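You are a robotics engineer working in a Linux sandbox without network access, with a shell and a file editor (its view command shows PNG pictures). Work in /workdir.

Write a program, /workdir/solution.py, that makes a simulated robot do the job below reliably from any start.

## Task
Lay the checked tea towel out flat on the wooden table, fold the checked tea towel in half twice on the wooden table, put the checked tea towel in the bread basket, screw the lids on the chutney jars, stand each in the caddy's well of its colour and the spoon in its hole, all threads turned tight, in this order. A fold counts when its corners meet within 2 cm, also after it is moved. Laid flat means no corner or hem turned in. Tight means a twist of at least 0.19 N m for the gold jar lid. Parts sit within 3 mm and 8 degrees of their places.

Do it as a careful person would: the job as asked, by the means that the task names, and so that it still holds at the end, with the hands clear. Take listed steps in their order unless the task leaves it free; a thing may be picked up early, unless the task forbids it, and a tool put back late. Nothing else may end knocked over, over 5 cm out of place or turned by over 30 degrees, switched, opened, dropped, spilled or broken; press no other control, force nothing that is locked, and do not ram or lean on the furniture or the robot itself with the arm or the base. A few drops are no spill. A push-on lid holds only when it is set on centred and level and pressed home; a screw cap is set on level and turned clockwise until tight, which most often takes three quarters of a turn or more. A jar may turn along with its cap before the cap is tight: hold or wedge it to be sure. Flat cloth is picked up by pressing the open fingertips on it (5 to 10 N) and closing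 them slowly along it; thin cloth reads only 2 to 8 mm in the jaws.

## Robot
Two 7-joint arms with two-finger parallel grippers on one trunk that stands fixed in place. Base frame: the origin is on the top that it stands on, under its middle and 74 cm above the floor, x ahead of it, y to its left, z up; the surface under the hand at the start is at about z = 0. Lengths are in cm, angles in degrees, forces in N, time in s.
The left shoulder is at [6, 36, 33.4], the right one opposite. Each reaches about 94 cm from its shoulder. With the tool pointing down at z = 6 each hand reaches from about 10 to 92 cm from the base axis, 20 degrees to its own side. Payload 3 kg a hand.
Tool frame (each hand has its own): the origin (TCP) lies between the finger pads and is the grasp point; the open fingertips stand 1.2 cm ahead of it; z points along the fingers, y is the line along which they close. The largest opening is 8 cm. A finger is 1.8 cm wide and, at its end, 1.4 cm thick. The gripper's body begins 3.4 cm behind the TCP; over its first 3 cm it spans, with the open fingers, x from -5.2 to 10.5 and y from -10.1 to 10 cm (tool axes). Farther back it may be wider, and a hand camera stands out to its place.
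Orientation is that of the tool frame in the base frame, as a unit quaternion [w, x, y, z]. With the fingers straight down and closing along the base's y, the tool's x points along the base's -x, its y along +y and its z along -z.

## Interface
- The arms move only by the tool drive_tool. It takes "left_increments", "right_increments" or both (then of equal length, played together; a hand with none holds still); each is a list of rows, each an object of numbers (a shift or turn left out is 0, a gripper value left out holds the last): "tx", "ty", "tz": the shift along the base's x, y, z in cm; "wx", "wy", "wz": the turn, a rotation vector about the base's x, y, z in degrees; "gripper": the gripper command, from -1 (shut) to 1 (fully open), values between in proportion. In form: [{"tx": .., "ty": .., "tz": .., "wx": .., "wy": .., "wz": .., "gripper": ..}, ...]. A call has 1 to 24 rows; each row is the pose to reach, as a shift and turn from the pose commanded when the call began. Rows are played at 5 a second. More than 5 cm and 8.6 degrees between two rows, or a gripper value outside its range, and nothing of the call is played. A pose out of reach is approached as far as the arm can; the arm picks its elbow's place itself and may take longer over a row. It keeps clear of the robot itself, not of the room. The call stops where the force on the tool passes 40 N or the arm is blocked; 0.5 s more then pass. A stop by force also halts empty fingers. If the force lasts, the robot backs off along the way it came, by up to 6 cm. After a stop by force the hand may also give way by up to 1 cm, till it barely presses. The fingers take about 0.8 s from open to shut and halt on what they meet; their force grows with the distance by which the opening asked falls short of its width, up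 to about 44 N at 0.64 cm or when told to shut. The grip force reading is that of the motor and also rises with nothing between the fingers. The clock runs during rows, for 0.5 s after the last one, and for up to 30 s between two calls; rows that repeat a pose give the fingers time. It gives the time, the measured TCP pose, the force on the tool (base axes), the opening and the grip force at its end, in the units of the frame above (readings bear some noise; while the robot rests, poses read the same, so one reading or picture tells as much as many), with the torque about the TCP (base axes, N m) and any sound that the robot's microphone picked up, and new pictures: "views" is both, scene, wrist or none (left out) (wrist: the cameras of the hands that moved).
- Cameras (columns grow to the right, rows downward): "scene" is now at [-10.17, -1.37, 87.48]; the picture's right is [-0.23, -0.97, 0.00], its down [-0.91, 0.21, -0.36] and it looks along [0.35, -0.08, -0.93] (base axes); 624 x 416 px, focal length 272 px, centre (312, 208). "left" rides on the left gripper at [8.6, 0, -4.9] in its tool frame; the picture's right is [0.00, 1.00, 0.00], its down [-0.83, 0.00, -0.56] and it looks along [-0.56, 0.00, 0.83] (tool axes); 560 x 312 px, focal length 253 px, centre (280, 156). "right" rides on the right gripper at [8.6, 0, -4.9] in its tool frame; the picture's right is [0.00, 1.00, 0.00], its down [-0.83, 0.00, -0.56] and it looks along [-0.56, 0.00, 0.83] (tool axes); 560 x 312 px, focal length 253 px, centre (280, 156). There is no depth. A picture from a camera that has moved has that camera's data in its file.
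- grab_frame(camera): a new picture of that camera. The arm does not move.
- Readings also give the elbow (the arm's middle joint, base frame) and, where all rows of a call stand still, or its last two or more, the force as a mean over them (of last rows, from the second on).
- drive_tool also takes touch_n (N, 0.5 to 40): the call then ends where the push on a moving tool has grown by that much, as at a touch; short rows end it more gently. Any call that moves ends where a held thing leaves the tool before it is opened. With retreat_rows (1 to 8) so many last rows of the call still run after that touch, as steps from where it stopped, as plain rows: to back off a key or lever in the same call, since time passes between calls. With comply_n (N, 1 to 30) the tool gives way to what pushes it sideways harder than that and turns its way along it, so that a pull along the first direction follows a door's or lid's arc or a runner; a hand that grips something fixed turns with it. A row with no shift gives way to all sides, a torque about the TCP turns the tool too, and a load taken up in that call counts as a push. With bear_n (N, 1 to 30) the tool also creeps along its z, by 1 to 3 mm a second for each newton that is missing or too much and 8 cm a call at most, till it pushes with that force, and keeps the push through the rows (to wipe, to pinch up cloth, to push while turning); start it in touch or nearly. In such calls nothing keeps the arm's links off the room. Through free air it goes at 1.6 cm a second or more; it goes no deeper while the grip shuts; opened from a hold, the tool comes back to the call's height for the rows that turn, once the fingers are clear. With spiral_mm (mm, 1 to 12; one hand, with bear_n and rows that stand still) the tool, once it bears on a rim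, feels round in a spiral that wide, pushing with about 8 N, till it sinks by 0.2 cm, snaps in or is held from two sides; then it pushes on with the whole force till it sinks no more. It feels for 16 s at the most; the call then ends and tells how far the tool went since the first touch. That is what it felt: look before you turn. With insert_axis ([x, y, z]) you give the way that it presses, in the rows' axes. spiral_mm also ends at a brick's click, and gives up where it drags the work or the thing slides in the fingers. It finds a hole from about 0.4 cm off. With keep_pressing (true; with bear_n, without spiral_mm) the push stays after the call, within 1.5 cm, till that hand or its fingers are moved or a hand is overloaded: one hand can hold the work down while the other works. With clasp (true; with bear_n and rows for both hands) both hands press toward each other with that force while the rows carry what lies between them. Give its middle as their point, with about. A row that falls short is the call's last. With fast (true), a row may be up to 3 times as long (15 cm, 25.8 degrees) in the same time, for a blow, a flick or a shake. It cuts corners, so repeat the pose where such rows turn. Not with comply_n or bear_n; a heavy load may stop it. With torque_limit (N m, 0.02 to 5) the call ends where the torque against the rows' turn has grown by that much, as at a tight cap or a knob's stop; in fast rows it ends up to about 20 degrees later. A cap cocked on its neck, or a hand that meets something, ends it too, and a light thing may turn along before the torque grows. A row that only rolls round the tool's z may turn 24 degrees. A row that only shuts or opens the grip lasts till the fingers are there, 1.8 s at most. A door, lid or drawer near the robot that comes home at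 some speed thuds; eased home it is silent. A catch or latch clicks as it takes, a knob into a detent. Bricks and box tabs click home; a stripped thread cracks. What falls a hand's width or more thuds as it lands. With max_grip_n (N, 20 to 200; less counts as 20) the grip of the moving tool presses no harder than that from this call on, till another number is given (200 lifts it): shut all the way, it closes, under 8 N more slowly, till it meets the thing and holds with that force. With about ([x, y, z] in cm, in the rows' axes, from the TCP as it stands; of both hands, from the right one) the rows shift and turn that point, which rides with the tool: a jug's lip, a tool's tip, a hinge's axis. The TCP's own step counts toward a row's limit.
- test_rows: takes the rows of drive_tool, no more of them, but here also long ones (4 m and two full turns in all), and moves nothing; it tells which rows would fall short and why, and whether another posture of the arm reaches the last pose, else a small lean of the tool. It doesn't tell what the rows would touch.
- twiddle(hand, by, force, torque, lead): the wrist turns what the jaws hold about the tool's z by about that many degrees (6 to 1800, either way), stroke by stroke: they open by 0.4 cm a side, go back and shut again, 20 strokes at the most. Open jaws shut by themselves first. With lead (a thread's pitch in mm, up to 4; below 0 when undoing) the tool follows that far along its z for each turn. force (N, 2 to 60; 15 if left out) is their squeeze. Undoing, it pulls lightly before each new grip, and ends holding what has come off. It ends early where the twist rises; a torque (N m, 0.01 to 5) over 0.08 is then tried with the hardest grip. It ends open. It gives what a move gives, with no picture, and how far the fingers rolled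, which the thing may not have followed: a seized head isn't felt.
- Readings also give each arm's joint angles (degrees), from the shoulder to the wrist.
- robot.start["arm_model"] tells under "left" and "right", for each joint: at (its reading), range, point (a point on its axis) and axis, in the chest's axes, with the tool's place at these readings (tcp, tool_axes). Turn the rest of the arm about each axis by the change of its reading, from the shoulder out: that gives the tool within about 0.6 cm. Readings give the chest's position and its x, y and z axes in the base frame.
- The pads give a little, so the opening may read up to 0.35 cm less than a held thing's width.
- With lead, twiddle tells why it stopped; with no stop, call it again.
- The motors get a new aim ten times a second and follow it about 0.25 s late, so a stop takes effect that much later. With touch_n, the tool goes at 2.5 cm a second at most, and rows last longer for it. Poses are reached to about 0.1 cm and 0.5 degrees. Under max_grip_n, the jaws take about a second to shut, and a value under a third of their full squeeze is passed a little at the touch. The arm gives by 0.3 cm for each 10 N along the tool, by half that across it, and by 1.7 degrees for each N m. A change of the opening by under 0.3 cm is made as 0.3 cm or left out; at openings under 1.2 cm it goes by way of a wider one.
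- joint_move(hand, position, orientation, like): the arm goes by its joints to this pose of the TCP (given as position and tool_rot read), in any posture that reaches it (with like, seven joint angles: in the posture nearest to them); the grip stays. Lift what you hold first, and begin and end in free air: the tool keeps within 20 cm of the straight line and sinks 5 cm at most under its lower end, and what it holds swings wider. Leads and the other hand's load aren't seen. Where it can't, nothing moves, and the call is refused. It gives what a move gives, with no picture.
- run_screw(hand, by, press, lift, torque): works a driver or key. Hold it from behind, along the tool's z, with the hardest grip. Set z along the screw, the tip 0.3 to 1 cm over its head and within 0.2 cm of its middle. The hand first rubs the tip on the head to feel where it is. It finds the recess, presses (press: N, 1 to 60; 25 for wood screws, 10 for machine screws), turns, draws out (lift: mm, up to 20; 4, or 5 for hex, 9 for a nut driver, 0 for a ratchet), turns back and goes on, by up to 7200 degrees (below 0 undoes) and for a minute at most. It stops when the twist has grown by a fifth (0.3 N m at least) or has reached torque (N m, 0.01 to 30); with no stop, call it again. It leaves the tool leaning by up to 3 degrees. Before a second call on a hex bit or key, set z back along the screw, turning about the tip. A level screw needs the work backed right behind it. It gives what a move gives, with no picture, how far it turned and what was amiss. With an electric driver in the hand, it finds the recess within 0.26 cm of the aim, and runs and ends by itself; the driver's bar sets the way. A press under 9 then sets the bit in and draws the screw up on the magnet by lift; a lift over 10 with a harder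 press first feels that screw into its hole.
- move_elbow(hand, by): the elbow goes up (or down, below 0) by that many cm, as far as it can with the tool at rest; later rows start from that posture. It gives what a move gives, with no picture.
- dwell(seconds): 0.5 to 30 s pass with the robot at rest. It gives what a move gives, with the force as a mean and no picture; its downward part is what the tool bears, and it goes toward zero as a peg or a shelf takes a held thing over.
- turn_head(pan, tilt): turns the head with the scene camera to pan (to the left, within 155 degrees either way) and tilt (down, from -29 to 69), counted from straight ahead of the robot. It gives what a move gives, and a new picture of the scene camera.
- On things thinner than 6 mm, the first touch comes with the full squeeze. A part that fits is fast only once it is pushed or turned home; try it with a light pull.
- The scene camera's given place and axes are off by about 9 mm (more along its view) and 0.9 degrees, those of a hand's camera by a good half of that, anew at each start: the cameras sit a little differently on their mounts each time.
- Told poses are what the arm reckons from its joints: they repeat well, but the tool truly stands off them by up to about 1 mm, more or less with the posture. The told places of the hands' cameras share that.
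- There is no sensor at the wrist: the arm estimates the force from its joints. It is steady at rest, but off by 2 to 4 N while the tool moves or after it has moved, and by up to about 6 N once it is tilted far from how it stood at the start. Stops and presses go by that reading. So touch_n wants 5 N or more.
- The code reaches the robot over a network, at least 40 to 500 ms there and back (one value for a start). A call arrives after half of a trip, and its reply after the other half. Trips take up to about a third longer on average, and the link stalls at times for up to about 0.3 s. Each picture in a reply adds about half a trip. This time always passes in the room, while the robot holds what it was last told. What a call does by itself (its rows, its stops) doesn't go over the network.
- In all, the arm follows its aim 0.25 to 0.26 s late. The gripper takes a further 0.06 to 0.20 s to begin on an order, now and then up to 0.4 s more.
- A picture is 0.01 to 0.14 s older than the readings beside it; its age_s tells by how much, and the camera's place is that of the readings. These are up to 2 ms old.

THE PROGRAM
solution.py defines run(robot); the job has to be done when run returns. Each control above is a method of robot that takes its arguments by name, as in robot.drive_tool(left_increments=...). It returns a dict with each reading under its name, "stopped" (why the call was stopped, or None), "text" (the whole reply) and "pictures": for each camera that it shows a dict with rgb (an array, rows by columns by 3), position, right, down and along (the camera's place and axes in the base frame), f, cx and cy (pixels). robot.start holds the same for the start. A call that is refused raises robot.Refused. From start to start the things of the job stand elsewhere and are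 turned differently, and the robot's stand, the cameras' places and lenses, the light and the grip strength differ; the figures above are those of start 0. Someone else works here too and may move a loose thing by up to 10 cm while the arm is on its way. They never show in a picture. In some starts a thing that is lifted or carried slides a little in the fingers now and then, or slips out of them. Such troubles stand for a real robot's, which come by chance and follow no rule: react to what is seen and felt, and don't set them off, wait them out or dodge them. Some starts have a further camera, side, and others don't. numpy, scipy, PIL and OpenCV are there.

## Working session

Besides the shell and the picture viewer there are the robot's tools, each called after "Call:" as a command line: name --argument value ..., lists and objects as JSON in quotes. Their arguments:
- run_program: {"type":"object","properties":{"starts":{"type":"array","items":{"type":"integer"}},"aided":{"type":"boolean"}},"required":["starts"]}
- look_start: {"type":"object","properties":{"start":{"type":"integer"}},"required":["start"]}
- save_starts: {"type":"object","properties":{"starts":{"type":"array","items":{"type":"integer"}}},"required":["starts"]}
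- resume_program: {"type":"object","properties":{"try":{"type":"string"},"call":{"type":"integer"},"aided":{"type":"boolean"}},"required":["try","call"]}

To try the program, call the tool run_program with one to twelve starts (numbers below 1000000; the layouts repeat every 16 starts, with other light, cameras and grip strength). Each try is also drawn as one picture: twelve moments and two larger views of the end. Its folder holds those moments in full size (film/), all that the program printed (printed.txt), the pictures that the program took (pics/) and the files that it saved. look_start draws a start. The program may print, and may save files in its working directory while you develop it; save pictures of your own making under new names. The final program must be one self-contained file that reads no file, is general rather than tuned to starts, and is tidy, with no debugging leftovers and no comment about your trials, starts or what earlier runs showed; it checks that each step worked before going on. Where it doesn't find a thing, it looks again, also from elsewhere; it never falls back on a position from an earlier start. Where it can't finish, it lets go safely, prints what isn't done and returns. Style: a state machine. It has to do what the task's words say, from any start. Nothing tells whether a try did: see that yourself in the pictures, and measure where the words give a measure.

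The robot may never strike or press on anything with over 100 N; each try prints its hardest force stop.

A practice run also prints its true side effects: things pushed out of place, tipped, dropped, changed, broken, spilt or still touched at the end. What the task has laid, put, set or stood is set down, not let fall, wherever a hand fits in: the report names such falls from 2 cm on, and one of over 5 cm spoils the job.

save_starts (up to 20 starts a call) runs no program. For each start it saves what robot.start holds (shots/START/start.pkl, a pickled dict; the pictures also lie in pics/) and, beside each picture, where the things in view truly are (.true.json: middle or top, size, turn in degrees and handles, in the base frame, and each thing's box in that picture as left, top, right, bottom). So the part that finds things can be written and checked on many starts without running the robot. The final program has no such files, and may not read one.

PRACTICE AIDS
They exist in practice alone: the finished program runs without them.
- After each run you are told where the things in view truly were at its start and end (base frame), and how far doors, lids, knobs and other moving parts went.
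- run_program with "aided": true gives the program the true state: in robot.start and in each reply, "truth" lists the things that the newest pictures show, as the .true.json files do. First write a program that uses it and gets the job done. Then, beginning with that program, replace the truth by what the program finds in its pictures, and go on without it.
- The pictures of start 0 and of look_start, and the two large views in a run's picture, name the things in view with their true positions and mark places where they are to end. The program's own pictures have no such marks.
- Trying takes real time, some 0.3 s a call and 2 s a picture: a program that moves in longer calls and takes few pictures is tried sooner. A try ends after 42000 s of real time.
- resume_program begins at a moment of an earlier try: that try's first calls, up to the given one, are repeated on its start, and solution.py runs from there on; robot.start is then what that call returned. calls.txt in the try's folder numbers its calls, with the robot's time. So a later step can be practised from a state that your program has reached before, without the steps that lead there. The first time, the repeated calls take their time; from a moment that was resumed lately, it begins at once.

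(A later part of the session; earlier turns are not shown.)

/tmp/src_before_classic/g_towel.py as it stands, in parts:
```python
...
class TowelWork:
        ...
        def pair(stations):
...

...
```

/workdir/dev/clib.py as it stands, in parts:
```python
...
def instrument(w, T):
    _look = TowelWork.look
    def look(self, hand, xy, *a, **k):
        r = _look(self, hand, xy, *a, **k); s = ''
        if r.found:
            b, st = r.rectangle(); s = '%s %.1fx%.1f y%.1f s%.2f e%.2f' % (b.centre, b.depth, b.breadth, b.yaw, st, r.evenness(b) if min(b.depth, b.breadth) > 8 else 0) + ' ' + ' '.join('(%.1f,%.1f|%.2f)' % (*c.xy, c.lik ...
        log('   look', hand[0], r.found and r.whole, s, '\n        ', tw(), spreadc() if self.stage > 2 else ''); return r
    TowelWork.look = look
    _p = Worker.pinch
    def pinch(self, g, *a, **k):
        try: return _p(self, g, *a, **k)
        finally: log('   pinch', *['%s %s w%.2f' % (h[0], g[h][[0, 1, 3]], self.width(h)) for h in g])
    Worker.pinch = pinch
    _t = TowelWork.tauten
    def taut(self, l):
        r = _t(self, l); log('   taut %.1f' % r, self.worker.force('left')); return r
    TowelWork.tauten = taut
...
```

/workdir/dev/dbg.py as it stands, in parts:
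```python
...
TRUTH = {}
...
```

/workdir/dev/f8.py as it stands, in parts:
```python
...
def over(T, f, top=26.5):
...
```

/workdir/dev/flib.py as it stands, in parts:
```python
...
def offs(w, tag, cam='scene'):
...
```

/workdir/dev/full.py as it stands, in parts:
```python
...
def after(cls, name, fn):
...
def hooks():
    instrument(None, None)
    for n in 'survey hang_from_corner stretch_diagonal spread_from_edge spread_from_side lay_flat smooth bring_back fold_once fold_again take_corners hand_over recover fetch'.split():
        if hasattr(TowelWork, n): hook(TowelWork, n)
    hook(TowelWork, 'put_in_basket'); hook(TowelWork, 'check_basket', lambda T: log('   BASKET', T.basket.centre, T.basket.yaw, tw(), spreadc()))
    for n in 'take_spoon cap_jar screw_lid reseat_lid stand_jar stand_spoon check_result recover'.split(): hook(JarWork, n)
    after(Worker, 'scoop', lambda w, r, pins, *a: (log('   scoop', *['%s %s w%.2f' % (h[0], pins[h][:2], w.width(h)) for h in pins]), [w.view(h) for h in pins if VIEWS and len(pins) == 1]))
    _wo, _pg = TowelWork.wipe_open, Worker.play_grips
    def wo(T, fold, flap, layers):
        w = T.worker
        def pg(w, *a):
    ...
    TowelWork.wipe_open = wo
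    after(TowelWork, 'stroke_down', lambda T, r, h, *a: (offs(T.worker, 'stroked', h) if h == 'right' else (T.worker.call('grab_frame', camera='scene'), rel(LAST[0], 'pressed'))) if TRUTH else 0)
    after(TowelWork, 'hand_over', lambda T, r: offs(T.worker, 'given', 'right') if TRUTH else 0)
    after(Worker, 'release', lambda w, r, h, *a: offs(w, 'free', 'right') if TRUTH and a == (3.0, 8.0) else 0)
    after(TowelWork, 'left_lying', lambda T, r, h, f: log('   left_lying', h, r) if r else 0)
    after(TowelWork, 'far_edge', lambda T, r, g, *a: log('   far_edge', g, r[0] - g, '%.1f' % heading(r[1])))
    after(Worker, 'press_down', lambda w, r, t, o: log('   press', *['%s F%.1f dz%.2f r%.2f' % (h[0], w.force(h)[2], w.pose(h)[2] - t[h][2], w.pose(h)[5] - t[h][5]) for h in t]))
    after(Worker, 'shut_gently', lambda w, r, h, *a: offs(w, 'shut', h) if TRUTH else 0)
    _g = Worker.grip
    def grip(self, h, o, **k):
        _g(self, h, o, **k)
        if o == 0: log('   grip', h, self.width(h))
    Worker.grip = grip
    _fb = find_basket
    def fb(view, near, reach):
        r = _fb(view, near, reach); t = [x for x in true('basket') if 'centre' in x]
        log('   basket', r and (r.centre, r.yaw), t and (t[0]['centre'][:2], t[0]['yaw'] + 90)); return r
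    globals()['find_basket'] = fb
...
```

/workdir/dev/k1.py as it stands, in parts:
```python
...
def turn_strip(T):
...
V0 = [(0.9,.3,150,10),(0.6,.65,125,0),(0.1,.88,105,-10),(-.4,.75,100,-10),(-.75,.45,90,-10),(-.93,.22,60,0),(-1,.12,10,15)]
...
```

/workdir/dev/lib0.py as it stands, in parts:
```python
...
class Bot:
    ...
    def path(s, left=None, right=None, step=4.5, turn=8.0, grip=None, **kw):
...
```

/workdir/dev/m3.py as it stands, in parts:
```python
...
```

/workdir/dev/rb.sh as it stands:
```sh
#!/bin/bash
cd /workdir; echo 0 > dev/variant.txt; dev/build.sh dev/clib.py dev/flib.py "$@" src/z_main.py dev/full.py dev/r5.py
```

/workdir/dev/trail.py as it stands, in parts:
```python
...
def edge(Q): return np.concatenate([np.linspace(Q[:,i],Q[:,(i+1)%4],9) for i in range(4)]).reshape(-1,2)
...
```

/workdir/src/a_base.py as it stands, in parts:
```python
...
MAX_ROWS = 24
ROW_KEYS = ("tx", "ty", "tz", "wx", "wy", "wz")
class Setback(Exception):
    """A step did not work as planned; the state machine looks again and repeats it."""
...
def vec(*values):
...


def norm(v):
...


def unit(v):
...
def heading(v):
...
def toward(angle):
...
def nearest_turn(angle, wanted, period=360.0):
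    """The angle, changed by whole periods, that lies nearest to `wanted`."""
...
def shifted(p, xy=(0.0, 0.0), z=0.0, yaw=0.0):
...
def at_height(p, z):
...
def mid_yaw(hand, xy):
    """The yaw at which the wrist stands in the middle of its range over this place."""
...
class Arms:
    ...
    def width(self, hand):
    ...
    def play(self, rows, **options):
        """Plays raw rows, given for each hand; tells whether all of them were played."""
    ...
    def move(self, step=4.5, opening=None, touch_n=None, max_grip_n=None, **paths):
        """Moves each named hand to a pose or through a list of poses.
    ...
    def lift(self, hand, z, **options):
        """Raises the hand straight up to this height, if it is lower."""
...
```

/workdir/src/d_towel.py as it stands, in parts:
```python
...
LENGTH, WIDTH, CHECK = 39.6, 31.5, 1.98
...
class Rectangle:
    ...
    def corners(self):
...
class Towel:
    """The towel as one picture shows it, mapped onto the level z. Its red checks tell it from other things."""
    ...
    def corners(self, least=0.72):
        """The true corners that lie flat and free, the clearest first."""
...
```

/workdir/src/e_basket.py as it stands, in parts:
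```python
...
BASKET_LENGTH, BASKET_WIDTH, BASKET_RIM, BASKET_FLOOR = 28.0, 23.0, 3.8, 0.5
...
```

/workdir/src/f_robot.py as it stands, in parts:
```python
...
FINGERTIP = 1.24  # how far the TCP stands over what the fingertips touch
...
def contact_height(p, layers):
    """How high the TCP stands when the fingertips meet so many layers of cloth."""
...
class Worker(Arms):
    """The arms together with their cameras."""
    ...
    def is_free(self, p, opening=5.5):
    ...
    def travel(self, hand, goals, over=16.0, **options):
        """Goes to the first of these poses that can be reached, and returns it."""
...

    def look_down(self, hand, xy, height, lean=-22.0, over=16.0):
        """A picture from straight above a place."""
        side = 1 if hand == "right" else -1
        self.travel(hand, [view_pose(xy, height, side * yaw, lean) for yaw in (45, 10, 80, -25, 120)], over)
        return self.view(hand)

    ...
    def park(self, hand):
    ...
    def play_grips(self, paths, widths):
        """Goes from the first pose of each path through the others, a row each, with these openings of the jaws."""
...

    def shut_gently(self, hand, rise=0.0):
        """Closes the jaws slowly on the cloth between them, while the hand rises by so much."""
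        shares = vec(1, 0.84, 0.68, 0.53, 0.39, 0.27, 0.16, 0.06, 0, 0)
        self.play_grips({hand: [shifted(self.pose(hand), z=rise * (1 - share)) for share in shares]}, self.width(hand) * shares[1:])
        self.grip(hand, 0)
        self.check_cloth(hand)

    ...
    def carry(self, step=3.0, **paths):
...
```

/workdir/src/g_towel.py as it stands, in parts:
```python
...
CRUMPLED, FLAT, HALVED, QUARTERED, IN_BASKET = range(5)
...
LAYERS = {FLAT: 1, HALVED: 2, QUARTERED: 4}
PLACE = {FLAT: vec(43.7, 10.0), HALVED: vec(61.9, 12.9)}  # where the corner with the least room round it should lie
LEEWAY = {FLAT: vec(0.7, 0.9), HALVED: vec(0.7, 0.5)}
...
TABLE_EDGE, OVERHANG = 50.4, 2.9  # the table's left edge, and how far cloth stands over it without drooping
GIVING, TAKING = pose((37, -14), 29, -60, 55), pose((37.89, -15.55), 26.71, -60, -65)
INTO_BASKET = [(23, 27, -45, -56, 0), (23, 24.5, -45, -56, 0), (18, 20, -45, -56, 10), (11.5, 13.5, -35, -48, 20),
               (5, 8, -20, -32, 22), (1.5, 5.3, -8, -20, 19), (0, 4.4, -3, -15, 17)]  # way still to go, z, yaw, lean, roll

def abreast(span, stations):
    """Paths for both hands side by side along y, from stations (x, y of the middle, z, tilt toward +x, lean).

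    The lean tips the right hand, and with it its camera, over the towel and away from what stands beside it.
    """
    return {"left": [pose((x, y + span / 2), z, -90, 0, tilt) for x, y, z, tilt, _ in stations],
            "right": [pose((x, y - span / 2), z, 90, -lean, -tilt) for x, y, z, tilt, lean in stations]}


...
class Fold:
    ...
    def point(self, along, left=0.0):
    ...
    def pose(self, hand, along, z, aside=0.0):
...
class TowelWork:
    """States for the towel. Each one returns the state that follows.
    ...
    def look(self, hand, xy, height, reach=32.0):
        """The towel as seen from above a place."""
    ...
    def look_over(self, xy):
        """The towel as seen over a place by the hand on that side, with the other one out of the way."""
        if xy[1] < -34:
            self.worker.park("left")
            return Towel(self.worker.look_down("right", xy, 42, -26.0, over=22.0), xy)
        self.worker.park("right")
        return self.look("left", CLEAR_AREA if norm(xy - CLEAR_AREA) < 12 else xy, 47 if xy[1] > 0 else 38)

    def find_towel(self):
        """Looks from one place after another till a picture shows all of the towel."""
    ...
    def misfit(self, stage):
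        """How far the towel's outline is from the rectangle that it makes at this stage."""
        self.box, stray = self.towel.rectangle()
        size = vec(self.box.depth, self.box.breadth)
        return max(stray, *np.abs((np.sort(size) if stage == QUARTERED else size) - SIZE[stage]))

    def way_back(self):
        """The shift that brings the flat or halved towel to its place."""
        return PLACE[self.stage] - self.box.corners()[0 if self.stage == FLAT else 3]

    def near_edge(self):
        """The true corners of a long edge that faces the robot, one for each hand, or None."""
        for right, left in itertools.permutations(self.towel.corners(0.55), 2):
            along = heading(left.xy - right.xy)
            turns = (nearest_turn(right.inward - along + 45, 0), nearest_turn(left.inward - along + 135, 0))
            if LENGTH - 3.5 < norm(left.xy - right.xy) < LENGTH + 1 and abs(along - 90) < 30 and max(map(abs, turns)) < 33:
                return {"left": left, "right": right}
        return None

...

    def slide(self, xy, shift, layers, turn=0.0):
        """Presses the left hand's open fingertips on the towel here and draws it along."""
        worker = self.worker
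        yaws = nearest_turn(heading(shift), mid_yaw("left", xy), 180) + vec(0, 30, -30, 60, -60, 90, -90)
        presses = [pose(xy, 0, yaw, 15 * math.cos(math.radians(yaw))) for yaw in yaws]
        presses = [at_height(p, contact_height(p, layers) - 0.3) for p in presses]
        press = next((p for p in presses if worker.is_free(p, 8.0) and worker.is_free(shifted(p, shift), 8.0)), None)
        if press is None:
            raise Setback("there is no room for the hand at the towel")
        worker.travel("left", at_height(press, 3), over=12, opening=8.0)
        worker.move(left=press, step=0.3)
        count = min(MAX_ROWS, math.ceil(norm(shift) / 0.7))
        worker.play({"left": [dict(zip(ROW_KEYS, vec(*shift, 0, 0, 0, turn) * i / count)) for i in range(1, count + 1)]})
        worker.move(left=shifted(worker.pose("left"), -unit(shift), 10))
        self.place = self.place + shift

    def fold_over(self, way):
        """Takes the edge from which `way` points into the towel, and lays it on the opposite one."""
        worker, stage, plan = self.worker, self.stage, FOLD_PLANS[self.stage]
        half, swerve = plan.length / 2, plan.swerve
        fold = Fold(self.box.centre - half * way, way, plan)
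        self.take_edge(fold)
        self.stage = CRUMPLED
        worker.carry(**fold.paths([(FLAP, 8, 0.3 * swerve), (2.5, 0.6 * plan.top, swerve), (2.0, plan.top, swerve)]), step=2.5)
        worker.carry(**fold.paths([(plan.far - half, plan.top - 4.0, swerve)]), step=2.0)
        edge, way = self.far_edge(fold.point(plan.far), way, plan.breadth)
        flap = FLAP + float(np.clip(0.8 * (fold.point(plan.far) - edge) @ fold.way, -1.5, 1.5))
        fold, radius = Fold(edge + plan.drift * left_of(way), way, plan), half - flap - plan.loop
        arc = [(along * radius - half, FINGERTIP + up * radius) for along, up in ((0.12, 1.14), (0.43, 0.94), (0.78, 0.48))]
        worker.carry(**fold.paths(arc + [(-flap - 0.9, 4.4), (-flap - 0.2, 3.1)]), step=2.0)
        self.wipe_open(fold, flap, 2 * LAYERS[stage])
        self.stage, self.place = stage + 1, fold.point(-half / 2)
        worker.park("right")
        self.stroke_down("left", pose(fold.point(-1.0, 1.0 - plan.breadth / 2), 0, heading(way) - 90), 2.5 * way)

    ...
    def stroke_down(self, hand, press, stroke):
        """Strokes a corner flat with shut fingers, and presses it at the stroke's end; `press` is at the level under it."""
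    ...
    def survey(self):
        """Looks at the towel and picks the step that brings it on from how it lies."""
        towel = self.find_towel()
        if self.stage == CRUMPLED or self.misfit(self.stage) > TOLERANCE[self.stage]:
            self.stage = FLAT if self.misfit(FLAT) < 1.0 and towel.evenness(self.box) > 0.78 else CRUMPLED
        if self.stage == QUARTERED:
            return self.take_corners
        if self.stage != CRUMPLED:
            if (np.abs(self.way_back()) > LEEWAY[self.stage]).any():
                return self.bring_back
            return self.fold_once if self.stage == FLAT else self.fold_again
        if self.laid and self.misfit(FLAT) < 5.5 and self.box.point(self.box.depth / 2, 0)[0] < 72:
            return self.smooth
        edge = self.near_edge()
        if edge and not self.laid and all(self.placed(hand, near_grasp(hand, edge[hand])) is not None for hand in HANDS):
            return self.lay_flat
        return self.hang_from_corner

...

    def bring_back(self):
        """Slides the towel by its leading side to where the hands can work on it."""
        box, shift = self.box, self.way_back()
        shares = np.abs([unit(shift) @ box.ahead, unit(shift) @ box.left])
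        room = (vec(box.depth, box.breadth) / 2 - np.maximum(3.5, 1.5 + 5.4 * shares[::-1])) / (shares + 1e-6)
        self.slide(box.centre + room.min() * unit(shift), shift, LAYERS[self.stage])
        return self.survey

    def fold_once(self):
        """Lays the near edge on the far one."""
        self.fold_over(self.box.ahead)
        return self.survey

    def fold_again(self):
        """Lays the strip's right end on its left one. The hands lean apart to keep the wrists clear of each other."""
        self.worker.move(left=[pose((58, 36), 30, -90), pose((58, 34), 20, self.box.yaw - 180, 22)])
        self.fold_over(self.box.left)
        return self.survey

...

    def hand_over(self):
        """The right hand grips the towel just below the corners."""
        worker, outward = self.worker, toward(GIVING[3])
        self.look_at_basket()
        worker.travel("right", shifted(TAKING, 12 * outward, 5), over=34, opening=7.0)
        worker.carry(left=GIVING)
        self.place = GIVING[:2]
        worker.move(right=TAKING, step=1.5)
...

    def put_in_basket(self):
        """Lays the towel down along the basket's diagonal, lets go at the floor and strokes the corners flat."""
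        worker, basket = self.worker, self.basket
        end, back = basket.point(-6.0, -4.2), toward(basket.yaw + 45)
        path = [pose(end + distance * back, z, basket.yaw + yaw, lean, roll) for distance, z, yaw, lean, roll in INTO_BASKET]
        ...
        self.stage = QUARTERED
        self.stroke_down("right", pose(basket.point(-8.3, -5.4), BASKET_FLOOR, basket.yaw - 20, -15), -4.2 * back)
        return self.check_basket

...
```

View /tmp/m.png

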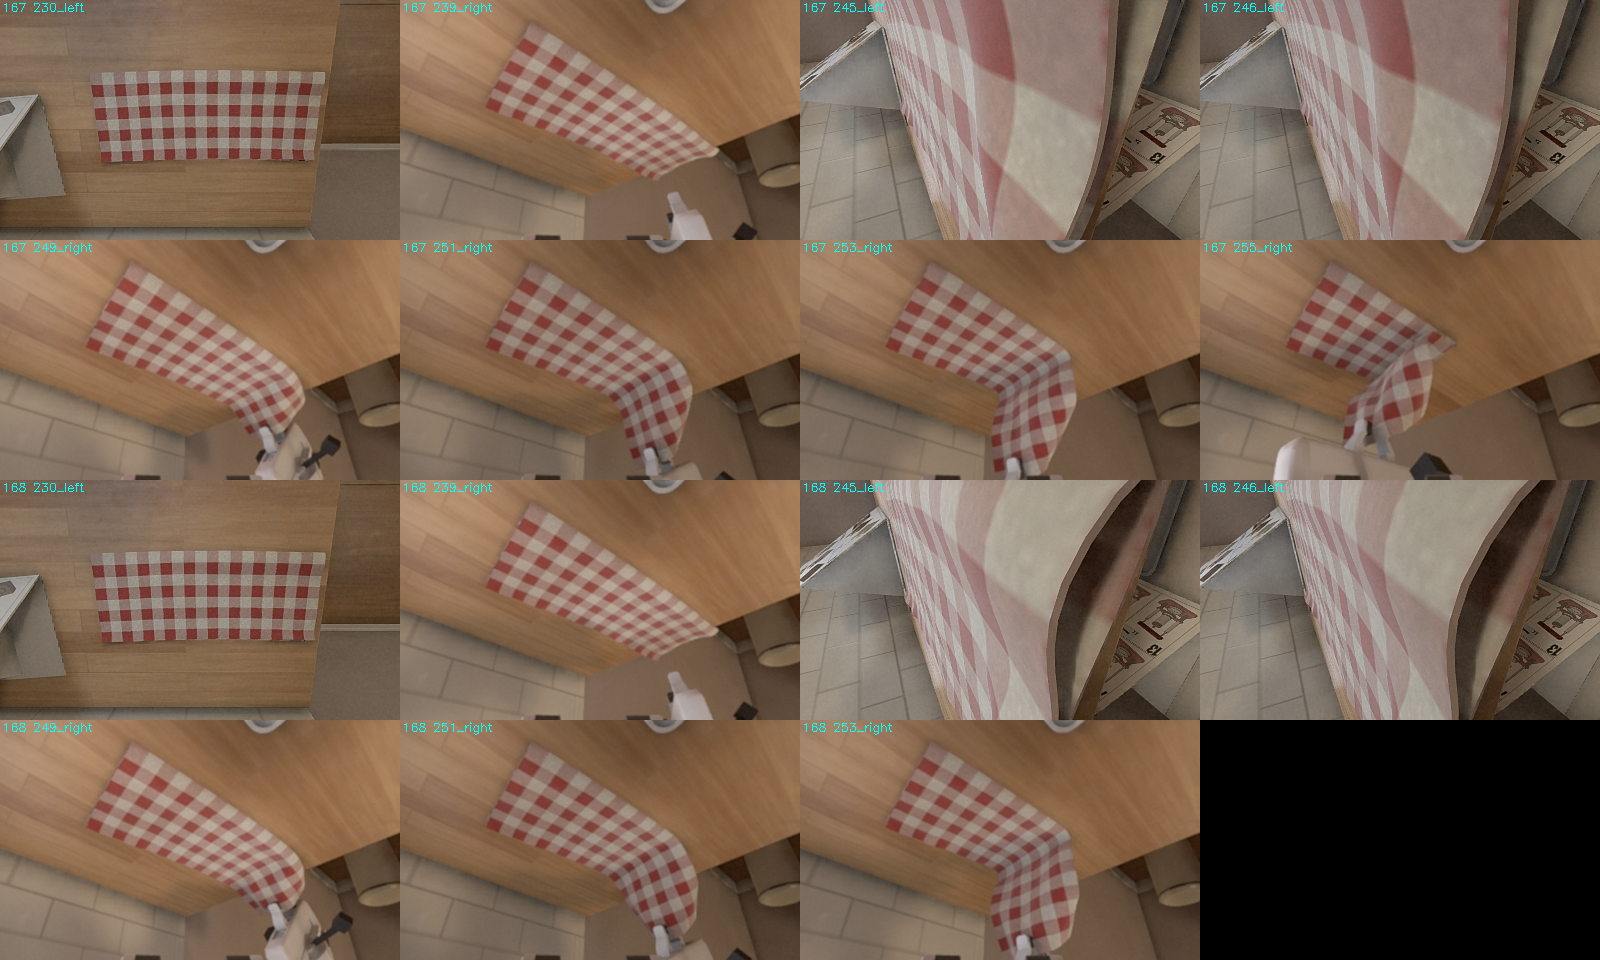

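```bash
cd /workdir && cp src/g_towel.py old/g_towel_scoopfold2.py && cp src/f_robot.py old/f_robot_159.py
python3 - <<'E'
import re
p='/workdir/src/g_towel.py'; s=open(p).read()
def rep(a,b,n=1):
    global s
    assert s.count(a)>=1,a
    s=s.replace(a,b)
def between(a,b,new):
    global s
    i=s.index(a); j=s.index(b,i); s=s[:i]+new+s[j:]
between('PLACE = {FLAT','GIVING, TAKING','''TABLE_EDGE, OVERHANG = 50.4, 2.7  # the table's left edge, and how far cloth stands over it without drooping
PLACE = {FLAT: vec(59.5, 29.8), HALVED: vec(46.0, TABLE_EDGE + OVERHANG - 7.8), QUARTERED: vec(55.5, TABLE_EDGE + OVERHANG - 7.8)}
LEEWAY = {FLAT: (0.7, 0.9, 4.0), HALVED: (1.5, 0.4, 1.2), QUARTERED: (3.0, 0.7, 4.0)}  # in x, y and yaw
FLAP = 4.3  # how much cloth a fold takes into the jaws
HOLD = 1.6  # how far from their ends corners are gripped by the faces
TURN_OVER = [(-0.9, 0.3, -85, -60), (-0.6, 0.65, -90, -35), (-0.1, 0.88, -100, -15), (0.4, 0.75, -100, -10),
             (0.75, 0.45, -100, 0), (0.93, 0.22, -90, 30), (1.0, 0.13, -90, 80)]  # ahead and up from the crease, lean, roll
''')
between('INTO_BASKET = [','\n\ndef abreast','''INTO_BASKET = [(23, 27, -45, -56, 0), (23, 24.5, -45, -56, 0), (18, 20, -45, -56, -10), (11.5, 13.5, -55, -48, -20),
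               (5, 8, -70, -32, -22), (1.5, 5.3, -82, -20, -19), (0, 4.4, -87, -15, -17)]  # way still to go, z, yaw, lean, roll
''')
rep('pose((37.89, -15.55), 26.71, -60, -65)','pose((38.15, -16.0), 27.2, -60, -60)')
rep('(np.sort(size) if stage == QUARTERED else size)','(size if stage == FLAT else np.sort(size))')
between('    def way_back(self):','    def near_edge','''    def way_back(self):
        """The shift in x and y and the turn that bring the towel to the place for its next step."""
        return np.r_[PLACE[self.stage] - self.box.centre, -self.box.yaw]

''')
rep('''        self.worker.park("right")
        return self.look("left", CLEAR''','''        self.worker.park("right")
        if xy[1] > 38 and self.stage > FLAT:
            return Towel(self.worker.look_down("left", xy, 36, -26.0, yaws=(90, 70)), xy)
        return self.look("left", CLEAR''')
between('    def slide(self','    def fold_over','''    def slide(self, xy, shift, layers, turn=0.0):
        """Presses the left hand's open fingertips on the towel here, draws it along and turns it."""
        worker = self.worker
        yaws = nearest_turn(heading(shift), mid_yaw("left", xy) - turn / 2, 180) + vec(0, 30, -30, 60, -60, 90, -90)
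        presses = [pose(xy, 0, yaw, 15 * math.cos(math.radians(yaw)) * (xy[0] > 60)) for yaw in yaws]
        presses = [at_height(p, contact_height(p, layers) - 0.3) for p in presses]
        press = next((p for p in presses if all(worker.is_free(shifted(p, k * shift, 0, k * turn), 8.0) for k in (0, 0.5, 1))), None)
        if press is None:
            raise Setback("there is no room for the hand at the towel")
        worker.travel("left", at_height(press, 3), over=12, opening=8.0)
        worker.move(left=press, step=0.3)
        shares = np.linspace(0, 1, 1 + min(MAX_ROWS, math.ceil(norm(shift) / 0.7 + abs(turn) / 2)))[1:]
        worker.play({"left": [dict(zip(ROW_KEYS, vec(*(k * shift), 0, 0, 0, k * (2 - k) * turn))) for k in shares]})
        worker.lift("left", 10)
        self.place = self.place + shift

    def grip_overhang(self, grasp):
        """Takes all layers that stand over the table's edge by their faces. Drawing back as it closes combs their tips out."""
        worker = self.worker
        grasp = pose((grasp[0], TABLE_EDGE + FINGERTIP + 0.25), 0.1, *grasp[3:])
        worker.move(left=[pose(grasp, 22, grasp[3]), shifted(grasp, (0, 8), 11), shifted(grasp, (0, 5))], opening=6.5)
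        worker.move(left=grasp, step=1.0, touch_n=8)
        worker.shut_gently("left", vec(0, 0.5, 0.4))

''')
rep('''        if self.stage == QUARTERED:
            return self.take_corners
        if self.stage != CRUMPLED:
            if (np.abs(self.way_back()) > LEEWAY[self.stage]).any():
                return self.bring_back
            return self.fold_once if self.stage == FLAT else self.fold_again
''','''        if self.stage == HALVED and self.box.breadth > self.box.depth:
            return self.turn_strip
        if self.stage != CRUMPLED:
            if (np.abs(self.way_back()) > LEEWAY[self.stage]).any():
                return self.bring_back
            return {FLAT: self.fold_once, HALVED: self.fold_again, QUARTERED: self.take_corners}[self.stage]
''')
between('    def bring_back(self):','    def fold_once','''    def bring_back(self):
        """Slides the towel by its leading side to where the hands can work on it."""
        box, shift, turn = self.box, self.way_back()[:2], self.way_back()[2]
        shares = np.abs([unit(shift) @ box.ahead, unit(shift) @ box.left])
        room = (vec(box.depth, box.breadth) / 2 - np.maximum(3.5, 1.5 + 5.4 * shares[::-1])) / (shares + 1e-6)
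        self.slide(box.centre + (room.min() * unit(shift) if self.stage == FLAT else 0), shift, LAYERS[self.stage], turn)
        return self.survey

''')
between('    def fold_again(self):','    def hand_over','''    def turn_strip(self):
        """Turns the halved towel so that its open side faces the table's edge."""
        self.slide(self.box.centre, vec(51, 40) - self.box.centre, 2, 93 - self.box.yaw)
        return self.survey

    def fold_again(self):
        """Takes the near pair of corners where it stands over the table's edge, and turns it over onto the far pair."""
        worker, box, radius = self.worker, self.box, LENGTH / 2 - HOLD
        self.grip_overhang(pose(box.point(-radius, 6.5), 0, 90, -90, -80))
        crease = worker.pose("left")[:2] + (radius - 0.1) * box.ahead
        self.stage = CRUMPLED
        worker.carry(left=[pose(crease + ahead * radius * box.ahead, up * radius, 90, lean, roll)
                           for ahead, up, lean, roll in TURN_OVER], step=2.0)
        self.let_go_outward()
        self.stage, self.place = QUARTERED, box.point(LENGTH / 4, 0)
        return self.survey

    def let_go_outward(self):
        """Opens the left hand upward at the table's edge, and draws the lower finger out."""
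        worker, end = self.worker, self.worker.pose("left")
        widths = vec(0.8, 1.6, 2.4, 2.4)
        worker.play_grips({"left": [end] + [shifted(end, z=width / 2) for width in widths]}, widths)
        worker.move(left=[shifted(end, (0, 5), 1.2), pose((end[0] - 4, end[1] + 8), 14, 90, -90), pose((52, 50), 28)], step=3.0)

    def lift_by_corners(self):
        """Lifts the folded towel by the faces of all four corners."""
        self.grip_overhang(pose(self.box.corners()[2] - (HOLD + 0.3, 0), 0, -52, 52, -80))
        self.stage, held, inward = CRUMPLED, self.worker.pose("left")[:2], toward(-142)
        self.worker.carry(left=[pose(held + way * inward, z, -52, 52, roll)
                                for way, z, roll in ((0.5, 4, -60), (3, 11, -35), (8, 19, -12), (12, 27, 0))], step=2.5)
        return held

    def straighten(self):
        """Hangs the folded towel from its corners and trails it down again, which evens out its layers."""
        end, inward = self.lift_by_corners(), toward(-142)
        self.worker.carry(left=[pose(end + way * inward, z, -52, 52, roll) for way, z, roll in
                                ((27, 28, 0), (27, 25, 0), (21, 20, -15), (13, 13, -35), (5, 6, -60), (1, 2.5, -75), (0, 0.8, -80))], step=2.0)
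        end = self.worker.pose("left")
        self.worker.grip("left", 4.0)
        self.worker.move(left=[shifted(end, (0, 5)), shifted(end, (0, 8), 11), pose((52, 50), 28, -52)], step=3.0)
        self.stage = QUARTERED
        return self.survey

    def take_corners(self):
        self.lift_by_corners()
        return self.hand_over

''')
rep('end, back = basket.point(-6.0, -4.2), toward(basket.yaw + 45)','end, back = basket.point(7.6, 3.3), toward(basket.yaw - 135)')
rep('''        self.stroke_down("right", pose(basket.point(-8.3, -5.4), BASKET_FLOOR, basket.yaw - 20, -15), -4.2 * back)
''','')
rep(', lets go at the floor and strokes the corners flat.',' and lets go just over its floor.')
open(p,'w').write(s)
p='/workdir/src/f_robot.py'; s=open(p).read()
rep('lean=-22.0, over=16.0):','lean=-22.0, over=16.0, yaws=(45, 10, 80, -25, 120)):')
rep('for yaw in (45, 10, 80, -25, 120)], over)','for yaw in yaws], over)')
between('    def shut_gently','        self.grip(hand, 0)','''    def shut_gently(self, hand, shift=vec(0, 0, 0)):
        """Closes the jaws slowly on the cloth between them, while the hand moves by so much."""
        shares = vec(1, 0.84, 0.68, 0.53, 0.39, 0.27, 0.16, 0.06, 0, 0)
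        self.play_grips({hand: [self.pose(hand) + (1 - share) * np.r_[shift, 0, 0, 0] for share in shares]},
                        self.width(hand) * shares[1:])
''')
open(p,'w').write(s)
p='/workdir/dev/full.py'; s=open(p).read()
rep('fold_once fold_again take','fold_once turn_strip straighten fold_again take')
rep("    _g = Worker.grip\n","""    after(TowelWork, 'let_go_outward', lambda T, r: offs(T.worker, 'let go', 'left') if TRUTH else 0)
    _g = Worker.grip
""")
open(p,'w').write(s)
p='/workdir/dev/clib.py'; s=open(p).read()
rep("_look = TowelWork.look\n    def look(self, hand, xy, *a, **k):\n        r = _look(self, hand, xy, *a, **k); s = ''","_look = TowelWork.look; _over = TowelWork.look_over\n    def look(self, hand, xy, *a, **k):\n        return report(self, hand, _look(self, hand, xy, *a, **k))\n    def over(self, xy):\n        r = _over(self, xy); return r if hasattr(r, 'told') else report(self, 'over', r)\n    TowelWork.look_over = over\n    def report(self, hand, r):\n        s = ''; r.told = 1")
open(p,'w').write(s)
E
cat > dev/k2.py <<'E'
def until(T, name, state='survey', n=12):
    state = getattr(T, state)
    for _ in range(n):
        if state is None or state.__name__ == name: return
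        state = state()
E
echo "159_start37 2 1 193 until(T,'take_corners');T.straighten();go(T,6)" > dev/resume.txt; dev/rb.sh dev/k2.py
```

```text
(no output)
```

Call:
resume_program --try "159_start37" --call 193 --aided true

```text
start 37: the program ran to its end; ended at 549 s after 126 calls; force stops 0; side effects: naan towel is still touched; picture: runs/169_start37/film.png
truly, at the start (base frame, cm): checked tea towel middle [22.6, -24.2, 1.8], its own corners [[19.6, -16.6, 0.1], [14.1, -22.2, 2.0], [29.0, -35.4, 0.3], [36.9, -20.6, 0.1]], 31% lying open; wooden table top [36.9, -26.2, 0.0], turned -90.0 degrees; wooden caddy middle [19.7, 2.0, 1.2], turned -118.0 degrees; cilantro chutney jar middle [31.1, 17.5, 3.0], turned -90.0 degrees; tomato chutney jar middle [23.3, 17.5, 3.0], turned -90.0 degrees; chutney spoon middle [19.4, 14.3, 6.3], turned -90.0 degrees; gold jar lid middle [15.5, 17.5, 1.1], turned -90.0 degrees; gold jar lid middle [7.7, 17.5, 1.1], turned -90.0 degrees; leaflet middle [63.0, -19.5, 13.3], turned -85.0 degrees; bread basket middle [17.9, -57.8, 2.0], turned -83.0 degrees
truly, at the end (base frame, cm): checked tea towel middle [50.4, 38.2, 3.3], its own corners [[57.3, 45.7, 2.7], [61.4, 41.8, 0.6], [48.2, 24.7, 0.1], [45.1, 24.8, 0.1]], 34% lying open; wooden table top [36.9, -26.2, 0.0], turned -90.0 degrees; wooden caddy middle [19.7, 2.0, 1.2], turned -118.0 degrees; cilantro chutney jar middle [31.1, 17.5, 3.0], turned -90.0 degrees; tomato chutney jar middle [23.3, 17.5, 3.0], turned -90.0 degrees; chutney spoon middle [19.4, 14.3, 6.3], turned -90.0 degrees; gold jar lid middle [15.5, 17.5, 1.1], turned -90.0 degrees; gold jar lid middle [7.7, 17.5, 1.1], turned -90.0 degrees; bread basket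 middle [17.9, -57.8, 2.0], turned -83.0 degrees
```

```bash
cd /workdir; grep -vE "^(MOUNTS|WOOD|POSTS|var|\[)" runs/169*/log.txt | cut -c1-200; tail -5 runs/169*/printed.txt; python3 dev/m3.py 3 1.0 0,0,560,312 '169:>0'
```

```text
survey  290.7 call 193
   look l True [55.6  29.79] 16.1x40.3 y0.5 s0.46 e0.93 (64.2,9.9|0.89) (47.9,9.4|0.89) (47.8,50.3|0.88) (63.7,50.0|0.86) 
         open 0.52 top 1.3 [[63.8,10.3,1.2],[63.8,10.0,0.1],[63.8,49.2,0.1],[63.4,49.6,1.2]] 
turn_strip  295.2 call 196
survey  308.0 call 201
   look o True [52.04 40.84] 38.2x16.4 y-5.7 s1.83 e0.45 (71.2,48.2|0.90) (71.1,32.1|0.88) (31.0,36.3|0.86) 
         open 0.49 top 3.4 [[70.6,47.8,1.2],[71.0,47.7,0.1],[35.8,51.5,0.1],[35.4,51.1,1.3]] 
bring_back  312.9 call 204
survey  322.6 call 209
   look o True [46.08 44.91] 38.9x16.2 y3.0 s1.49 e0.69 (66.4,39.0|0.89) (26.0,37.0|0.88) (26.2,52.5|0.65) 
         open 0.49 top 2.9 [[63.8,54.1,-1.5],[64.2,53.2,-2.5],[27.7,52.8,-0.5],[27.4,52.5,1.3]] 
bring_back  326.5 call 212
survey  333.3 call 217
   look o True [45.83 44.97] 39.3x16.2 y2.8 s1.41 e0.77 (66.4,39.0|0.89) (26.1,52.8|0.88) (25.8,37.1|0.87) 
         open 0.49 top 1.9 [[63.9,54.1,-1.6],[64.3,53.1,-2.5],[27.0,52.8,-0.7],[26.7,52.6,1.1]] 
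bring_back  335.7 call 220
survey  342.7 call 225
   look o True [45.82 45.16] 39.7x16.1 y2.3 s1.53 e0.76 (66.5,38.9|0.89) (25.7,52.8|0.87) (25.7,37.1|0.87) 
         open 0.51 top 1.4 [[64.0,54.1,-1.6],[64.5,53.1,-2.5],[26.7,52.7,-0.7],[26.4,52.5,1.1]] 
bring_back  345.3 call 228
survey  354.7 call 233
   look o True [45.81 45.25] 39.8x16.1 y2.3 s1.54 e0.73 (66.5,38.9|0.89) (25.8,52.8|0.88) (25.9,36.9|0.85) 
         open 0.51 top 1.1 [[64.2,54.0,-1.6],[64.6,53.1,-2.5],[26.6,52.7,-0.7],[26.3,52.5,1.1]] 
bring_back  359.7 call 236
straighten  368.6 call 241
   grip left 0.27
   shut c2 [26.5 52.7 -0.7] 3:(-0.3,-0.2,1.8) 0:(37.7,2.0,1.8) 1:(37.9,1.7,0.9) SPREAD 38.26 mid [45.9, 45.9, 0.2] w 0.27 2.73 call 247
survey  404.3 call 252
   look o True [49.44 46.32] 32.7x14.9 y0.9 s1.55 e0.37 (66.3,39.0|0.88) (33.6,38.2|0.81) (32.8,53.9|0.77) (64.0,54.5|0.60) 
         open 0.38 top 4.8 [[64.3,54.3,-1.5],[64.6,53.4,-2.5],[33.2,52.8,-2.5],[32.8,53.7,-0.7]] SPREAD 31.85
hang_from_corner  407.0 call 255
   press l F6.8 dz0.08 r0.41
   pinch l [  61.72   51.39 -126.24] w0.19
stretch_diagonal  437.1 call 266
   look r False [50.53 24.66] 23.0x17.0 y-40.6 s5.21 e0.33 (49.9,10.2|0.89) (39.5,22.1|0.88) 
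         open 0.40 top 13.6 [[51.9,53.7,11.3],[54.4,28.9,0.2],[49.8,10.6,0.1],[39.9,22.0,1.0]] 
   press r F5.8 dz-0.01 r-0.03
   pinch r [51.24 13.71 68.28] w0.27
   taut 44.9 [ 1.5 -1.1  1.4]
spread_from_edge  476.1 call 283
   look l True [48.42 29.86] 18.4x35.6 y-1.2 s7.78 e0.16 (62.3,32.3|0.89) (58.9,17.2|0.88) 
         open 0.50 top 4.0 [[41.6,52.9,-0.8],[62.3,32.4,0.3],[41.5,4.6,3.6],[59.1,17.6,0.1]] 
   press l F9.0 dz-0.01 r-0.43
   pinch l [ 60.43  32.   -43.52] w0.24
   taut 31.8 [ 2.5 -0.5  0.5]
survey  510.7 call 301
   look l True [55.61 31.3 ] 23.8x34.9 y-3.6 s4.65 e0.27 (47.8,48.7|0.71) (51.2,11.7|0.66) (68.7,48.9|0.63) 
         open 0.63 top 4.8 [[48.4,48.6,0.1],[68.9,48.4,1.0],[66.0,11.5,0.8],[51.5,12.4,1.5]] 
hang_from_corner  521.2 call 308
   press l F11.4 dz0.13 r0.67
   pinch l [ 49.95  45.22 -61.49] w0.19
end call 319
```

View /tmp/m.png

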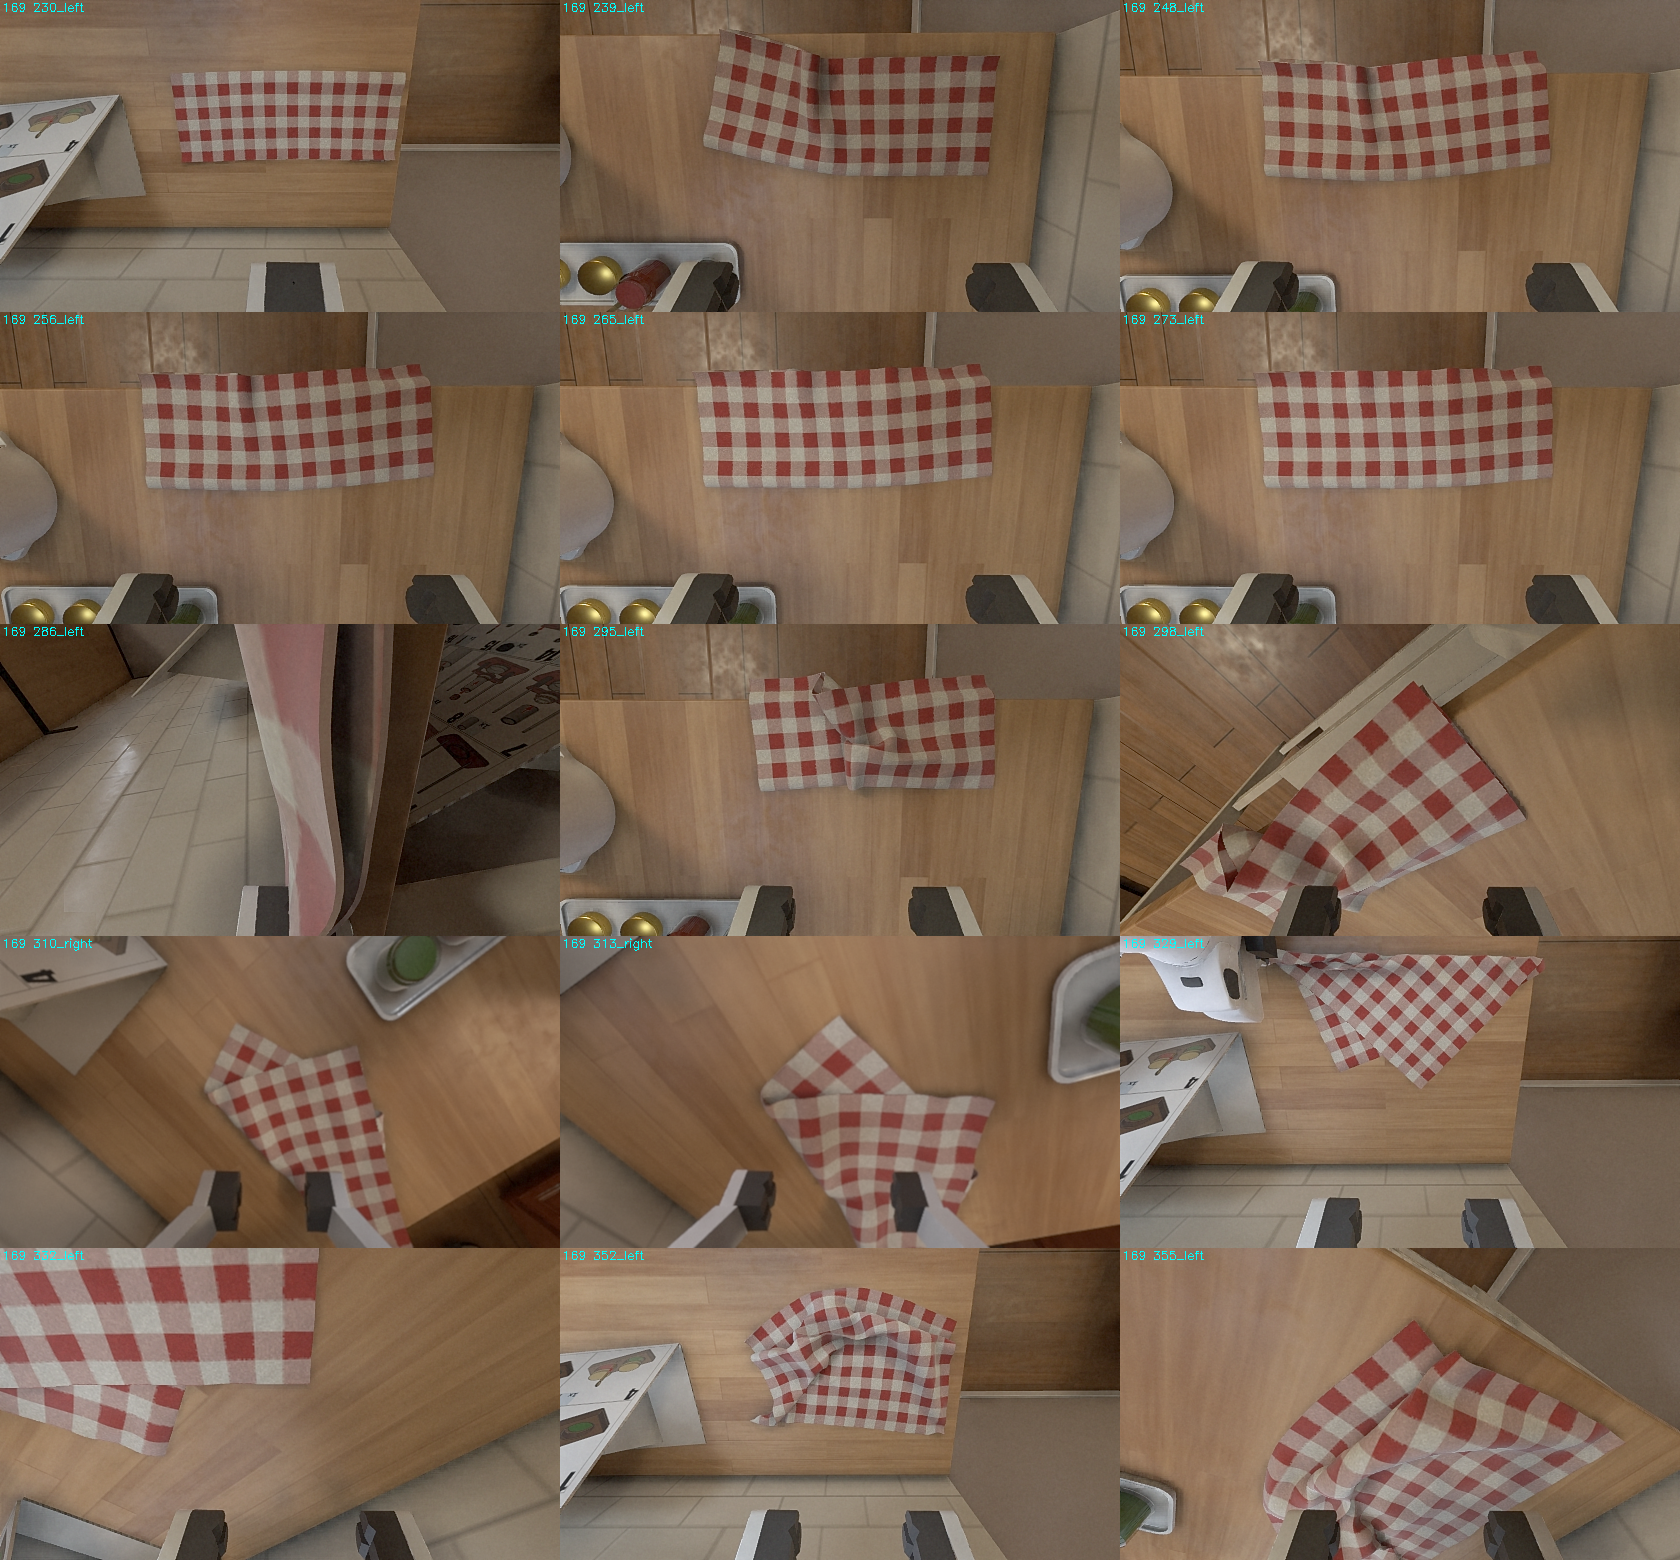

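```bash
cd /workdir && cat > dev/ed.py <<'E'
class Ed:
    def __init__(s, p): s.p = '/workdir/' + p; s.s = open(s.p).read()
    def __enter__(s): return s
    def __exit__(s, t, *a):
        if t is None: open(s.p, 'w').write(s.s)
    def rep(s, a, b):
        assert s.s.count(a) == 1, (s.s.count(a), a); s.s = s.s.replace(a, b)
    def between(s, a, b, new):
        i = s.s.index(a); j = s.s.index(b, i) if b else len(s.s); s.s = s.s[:i] + new + s.s[j:]
E
python3 - <<'E'
import sys; sys.path.insert(0,'/workdir/dev'); from ed import Ed
with Ed('src/g_towel.py') as e:
    e.rep('def slide(self, xy, shift, layers, turn=0.0):','def slide(self, xy, shift, layers, turn=0.0, yaw=None):')
    e.rep('nearest_turn(heading(shift), mid_yaw("left", xy) - turn / 2, 180) + vec','nearest_turn(heading(shift) if yaw is None else yaw, mid_yaw("left", xy) - turn / 2, 180) + vec')
    e.rep('self.slide(self.box.centre, vec(51, 40) - self.box.centre, 2, 93 - self.box.yaw)','''press = self.box.point(1.0, 2.3)
        self.slide(press, vec(49, 40) - press, 2, 93 - self.box.yaw, self.box.yaw - 20)''')
    e.rep('''        shares = np.abs([unit(shift) @ box.ahead''','''        if abs(turn) > LEEWAY[self.stage][2] and norm(shift) < 2.5:
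            shift = shift + (3.0, -2.0)  # cloth follows a small turn only while it slides
        shares = np.abs([unit(shift) @ box.ahead''')
    e.rep('if xy[1] > 38 and self.stage > FLAT','if xy[1] > 36 and self.stage > FLAT')
    e.rep('HALVED: (1.5, 0.4, 1.2)','HALVED: (1.5, 0.4, 1.5)')
E
cat > dev/k2.py <<'E'
def until(T, name, state='survey', n=12):
    state = getattr(T, state)
    for _ in range(n):
        if state is None or state.__name__ == name: return
        if state.__name__ == 'hang_from_corner': break
        state = state()
    raise Setback('did not get to ' + name)
E
echo "159_start37 2 1 193 until(T,'take_corners');T.straighten();until(T,'end')" > dev/resume.txt; dev/rb.sh dev/k2.py
```

```text
(no output)
```

Call:
resume_program --try "159_start37" --call 193 --aided true

```text
start 37: the program ran to its end; ended at 357 s after 31 calls; force stops 0; side effects: naan towel is still touched; picture: runs/170_start37/film.png
truly, at the start (base frame, cm): checked tea towel middle [22.6, -24.2, 1.8], its own corners [[19.6, -16.6, 0.1], [14.1, -22.2, 2.0], [29.0, -35.4, 0.3], [36.9, -20.6, 0.1]], 31% lying open; wooden table top [36.9, -26.2, 0.0], turned -90.0 degrees; wooden caddy middle [19.7, 2.0, 1.2], turned -118.0 degrees; cilantro chutney jar middle [31.1, 17.5, 3.0], turned -90.0 degrees; tomato chutney jar middle [23.3, 17.5, 3.0], turned -90.0 degrees; chutney spoon middle [19.4, 14.3, 6.3], turned -90.0 degrees; gold jar lid middle [15.5, 17.5, 1.1], turned -90.0 degrees; gold jar lid middle [7.7, 17.5, 1.1], turned -90.0 degrees; leaflet middle [63.0, -19.5, 13.3], turned -85.0 degrees; bread basket middle [17.9, -57.8, 2.0], turned -83.0 degrees
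truly, at the end (base frame, cm): checked tea towel middle [55.9, 46.4, 0.7], its own corners [[65.9, 52.8, 0.7], [66.2, 52.5, -0.5], [64.8, 53.5, 3.7], [65.5, 53.1, 3.1]], 26% lying open; wooden table top [36.9, -26.2, 0.0], turned -90.0 degrees; wooden caddy middle [19.7, 2.0, 1.2], turned -118.0 degrees; cilantro chutney jar middle [31.1, 17.5, 3.0], turned -90.0 degrees; tomato chutney jar middle [23.3, 17.5, 3.0], turned -90.0 degrees; chutney spoon middle [19.4, 14.3, 6.3], turned -90.0 degrees; gold jar lid middle [15.5, 17.5, 1.1], turned -90.0 degrees; gold jar lid middle [7.7, 17.5, 1.1], turned -90.0 degrees; bread basket middle [17.9, -57.8, 2.0], turned -83.0 degrees; long post middle [53.4, 28.0, -28.0], turned -90.0 degrees; leaflet middle [68.1, 21.0, -20.2], turned -90.0 degrees
```

```bash
cd /workdir; r=$(ls runs | tail -1); echo $r; grep -vE "^(MOUNTS|WOOD|POSTS|var|\[)" runs/$r/log.txt | cut -c1-160; tail -5 runs/$r/printed.txt; python3 dev/m3.py 4 0.7 0,0,560,312 "${r%%_*}:>1"
```

```text
170_start37
survey  290.7 call 193
   look l True [55.6  29.81] 16.1x40.2 y0.5 s0.46 e0.92 (64.2,9.9|0.90) (48.1,9.4|0.88) (63.5,50.0|0.87) (47.8,50.1|0.87) 
         open 0.52 top 1.3 [[63.8,10.3,1.2],[63.8,10.0,0.1],[63.8,49.2,0.1],[63.4,49.6,1.2]] 
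turn_strip  295.2 call 196
survey  307.4 call 201
   look o True [51.5  39.05] 40.3x16.2 y1.6 s1.33 e0.93 (71.8,31.4|0.90) (30.9,46.6|0.88) (71.6,47.5|0.88) 
         open 0.51 top 1.3 [[71.0,47.0,1.2],[71.3,47.0,0.1],[31.9,46.5,0.1],[31.5,46.0,1.3]] 
bring_back  313.8 call 205
survey  323.6 call 210
   look o True [46.2  44.99] 40.2x16.2 y0.9 s1.34 e0.93 (66.2,37.1|0.89) (25.6,52.5|0.87) (26.3,36.8|0.85) (66.9,52.8|0.70) 
         open 0.50 top 1.1 [[65.8,52.8,0.8],[66.1,52.5,-0.5],[26.7,52.5,-0.7],[26.3,52.3,1.1]] 
fold_again  326.8 call 213
   grip left 0.27
   shut c2 [26.8 52.8  0.6] 3:(-0.4,-0.1,0.2) 0:(39.0,0.0,0.2) 1:(39.3,-0.3,-1.1) SPREAD 39.72 mid [46.2, 45.4, 0.2] w 0.27 2.73 call 220
SETBACK the left hand fell short of [55.7, 55.0, 21.6, 40.9, -40.9, 0.0]
SETBACK the left hand fell short of [55.7, 55.0, 21.6, 40.9, -40.9, 0.0]
end call 224
```

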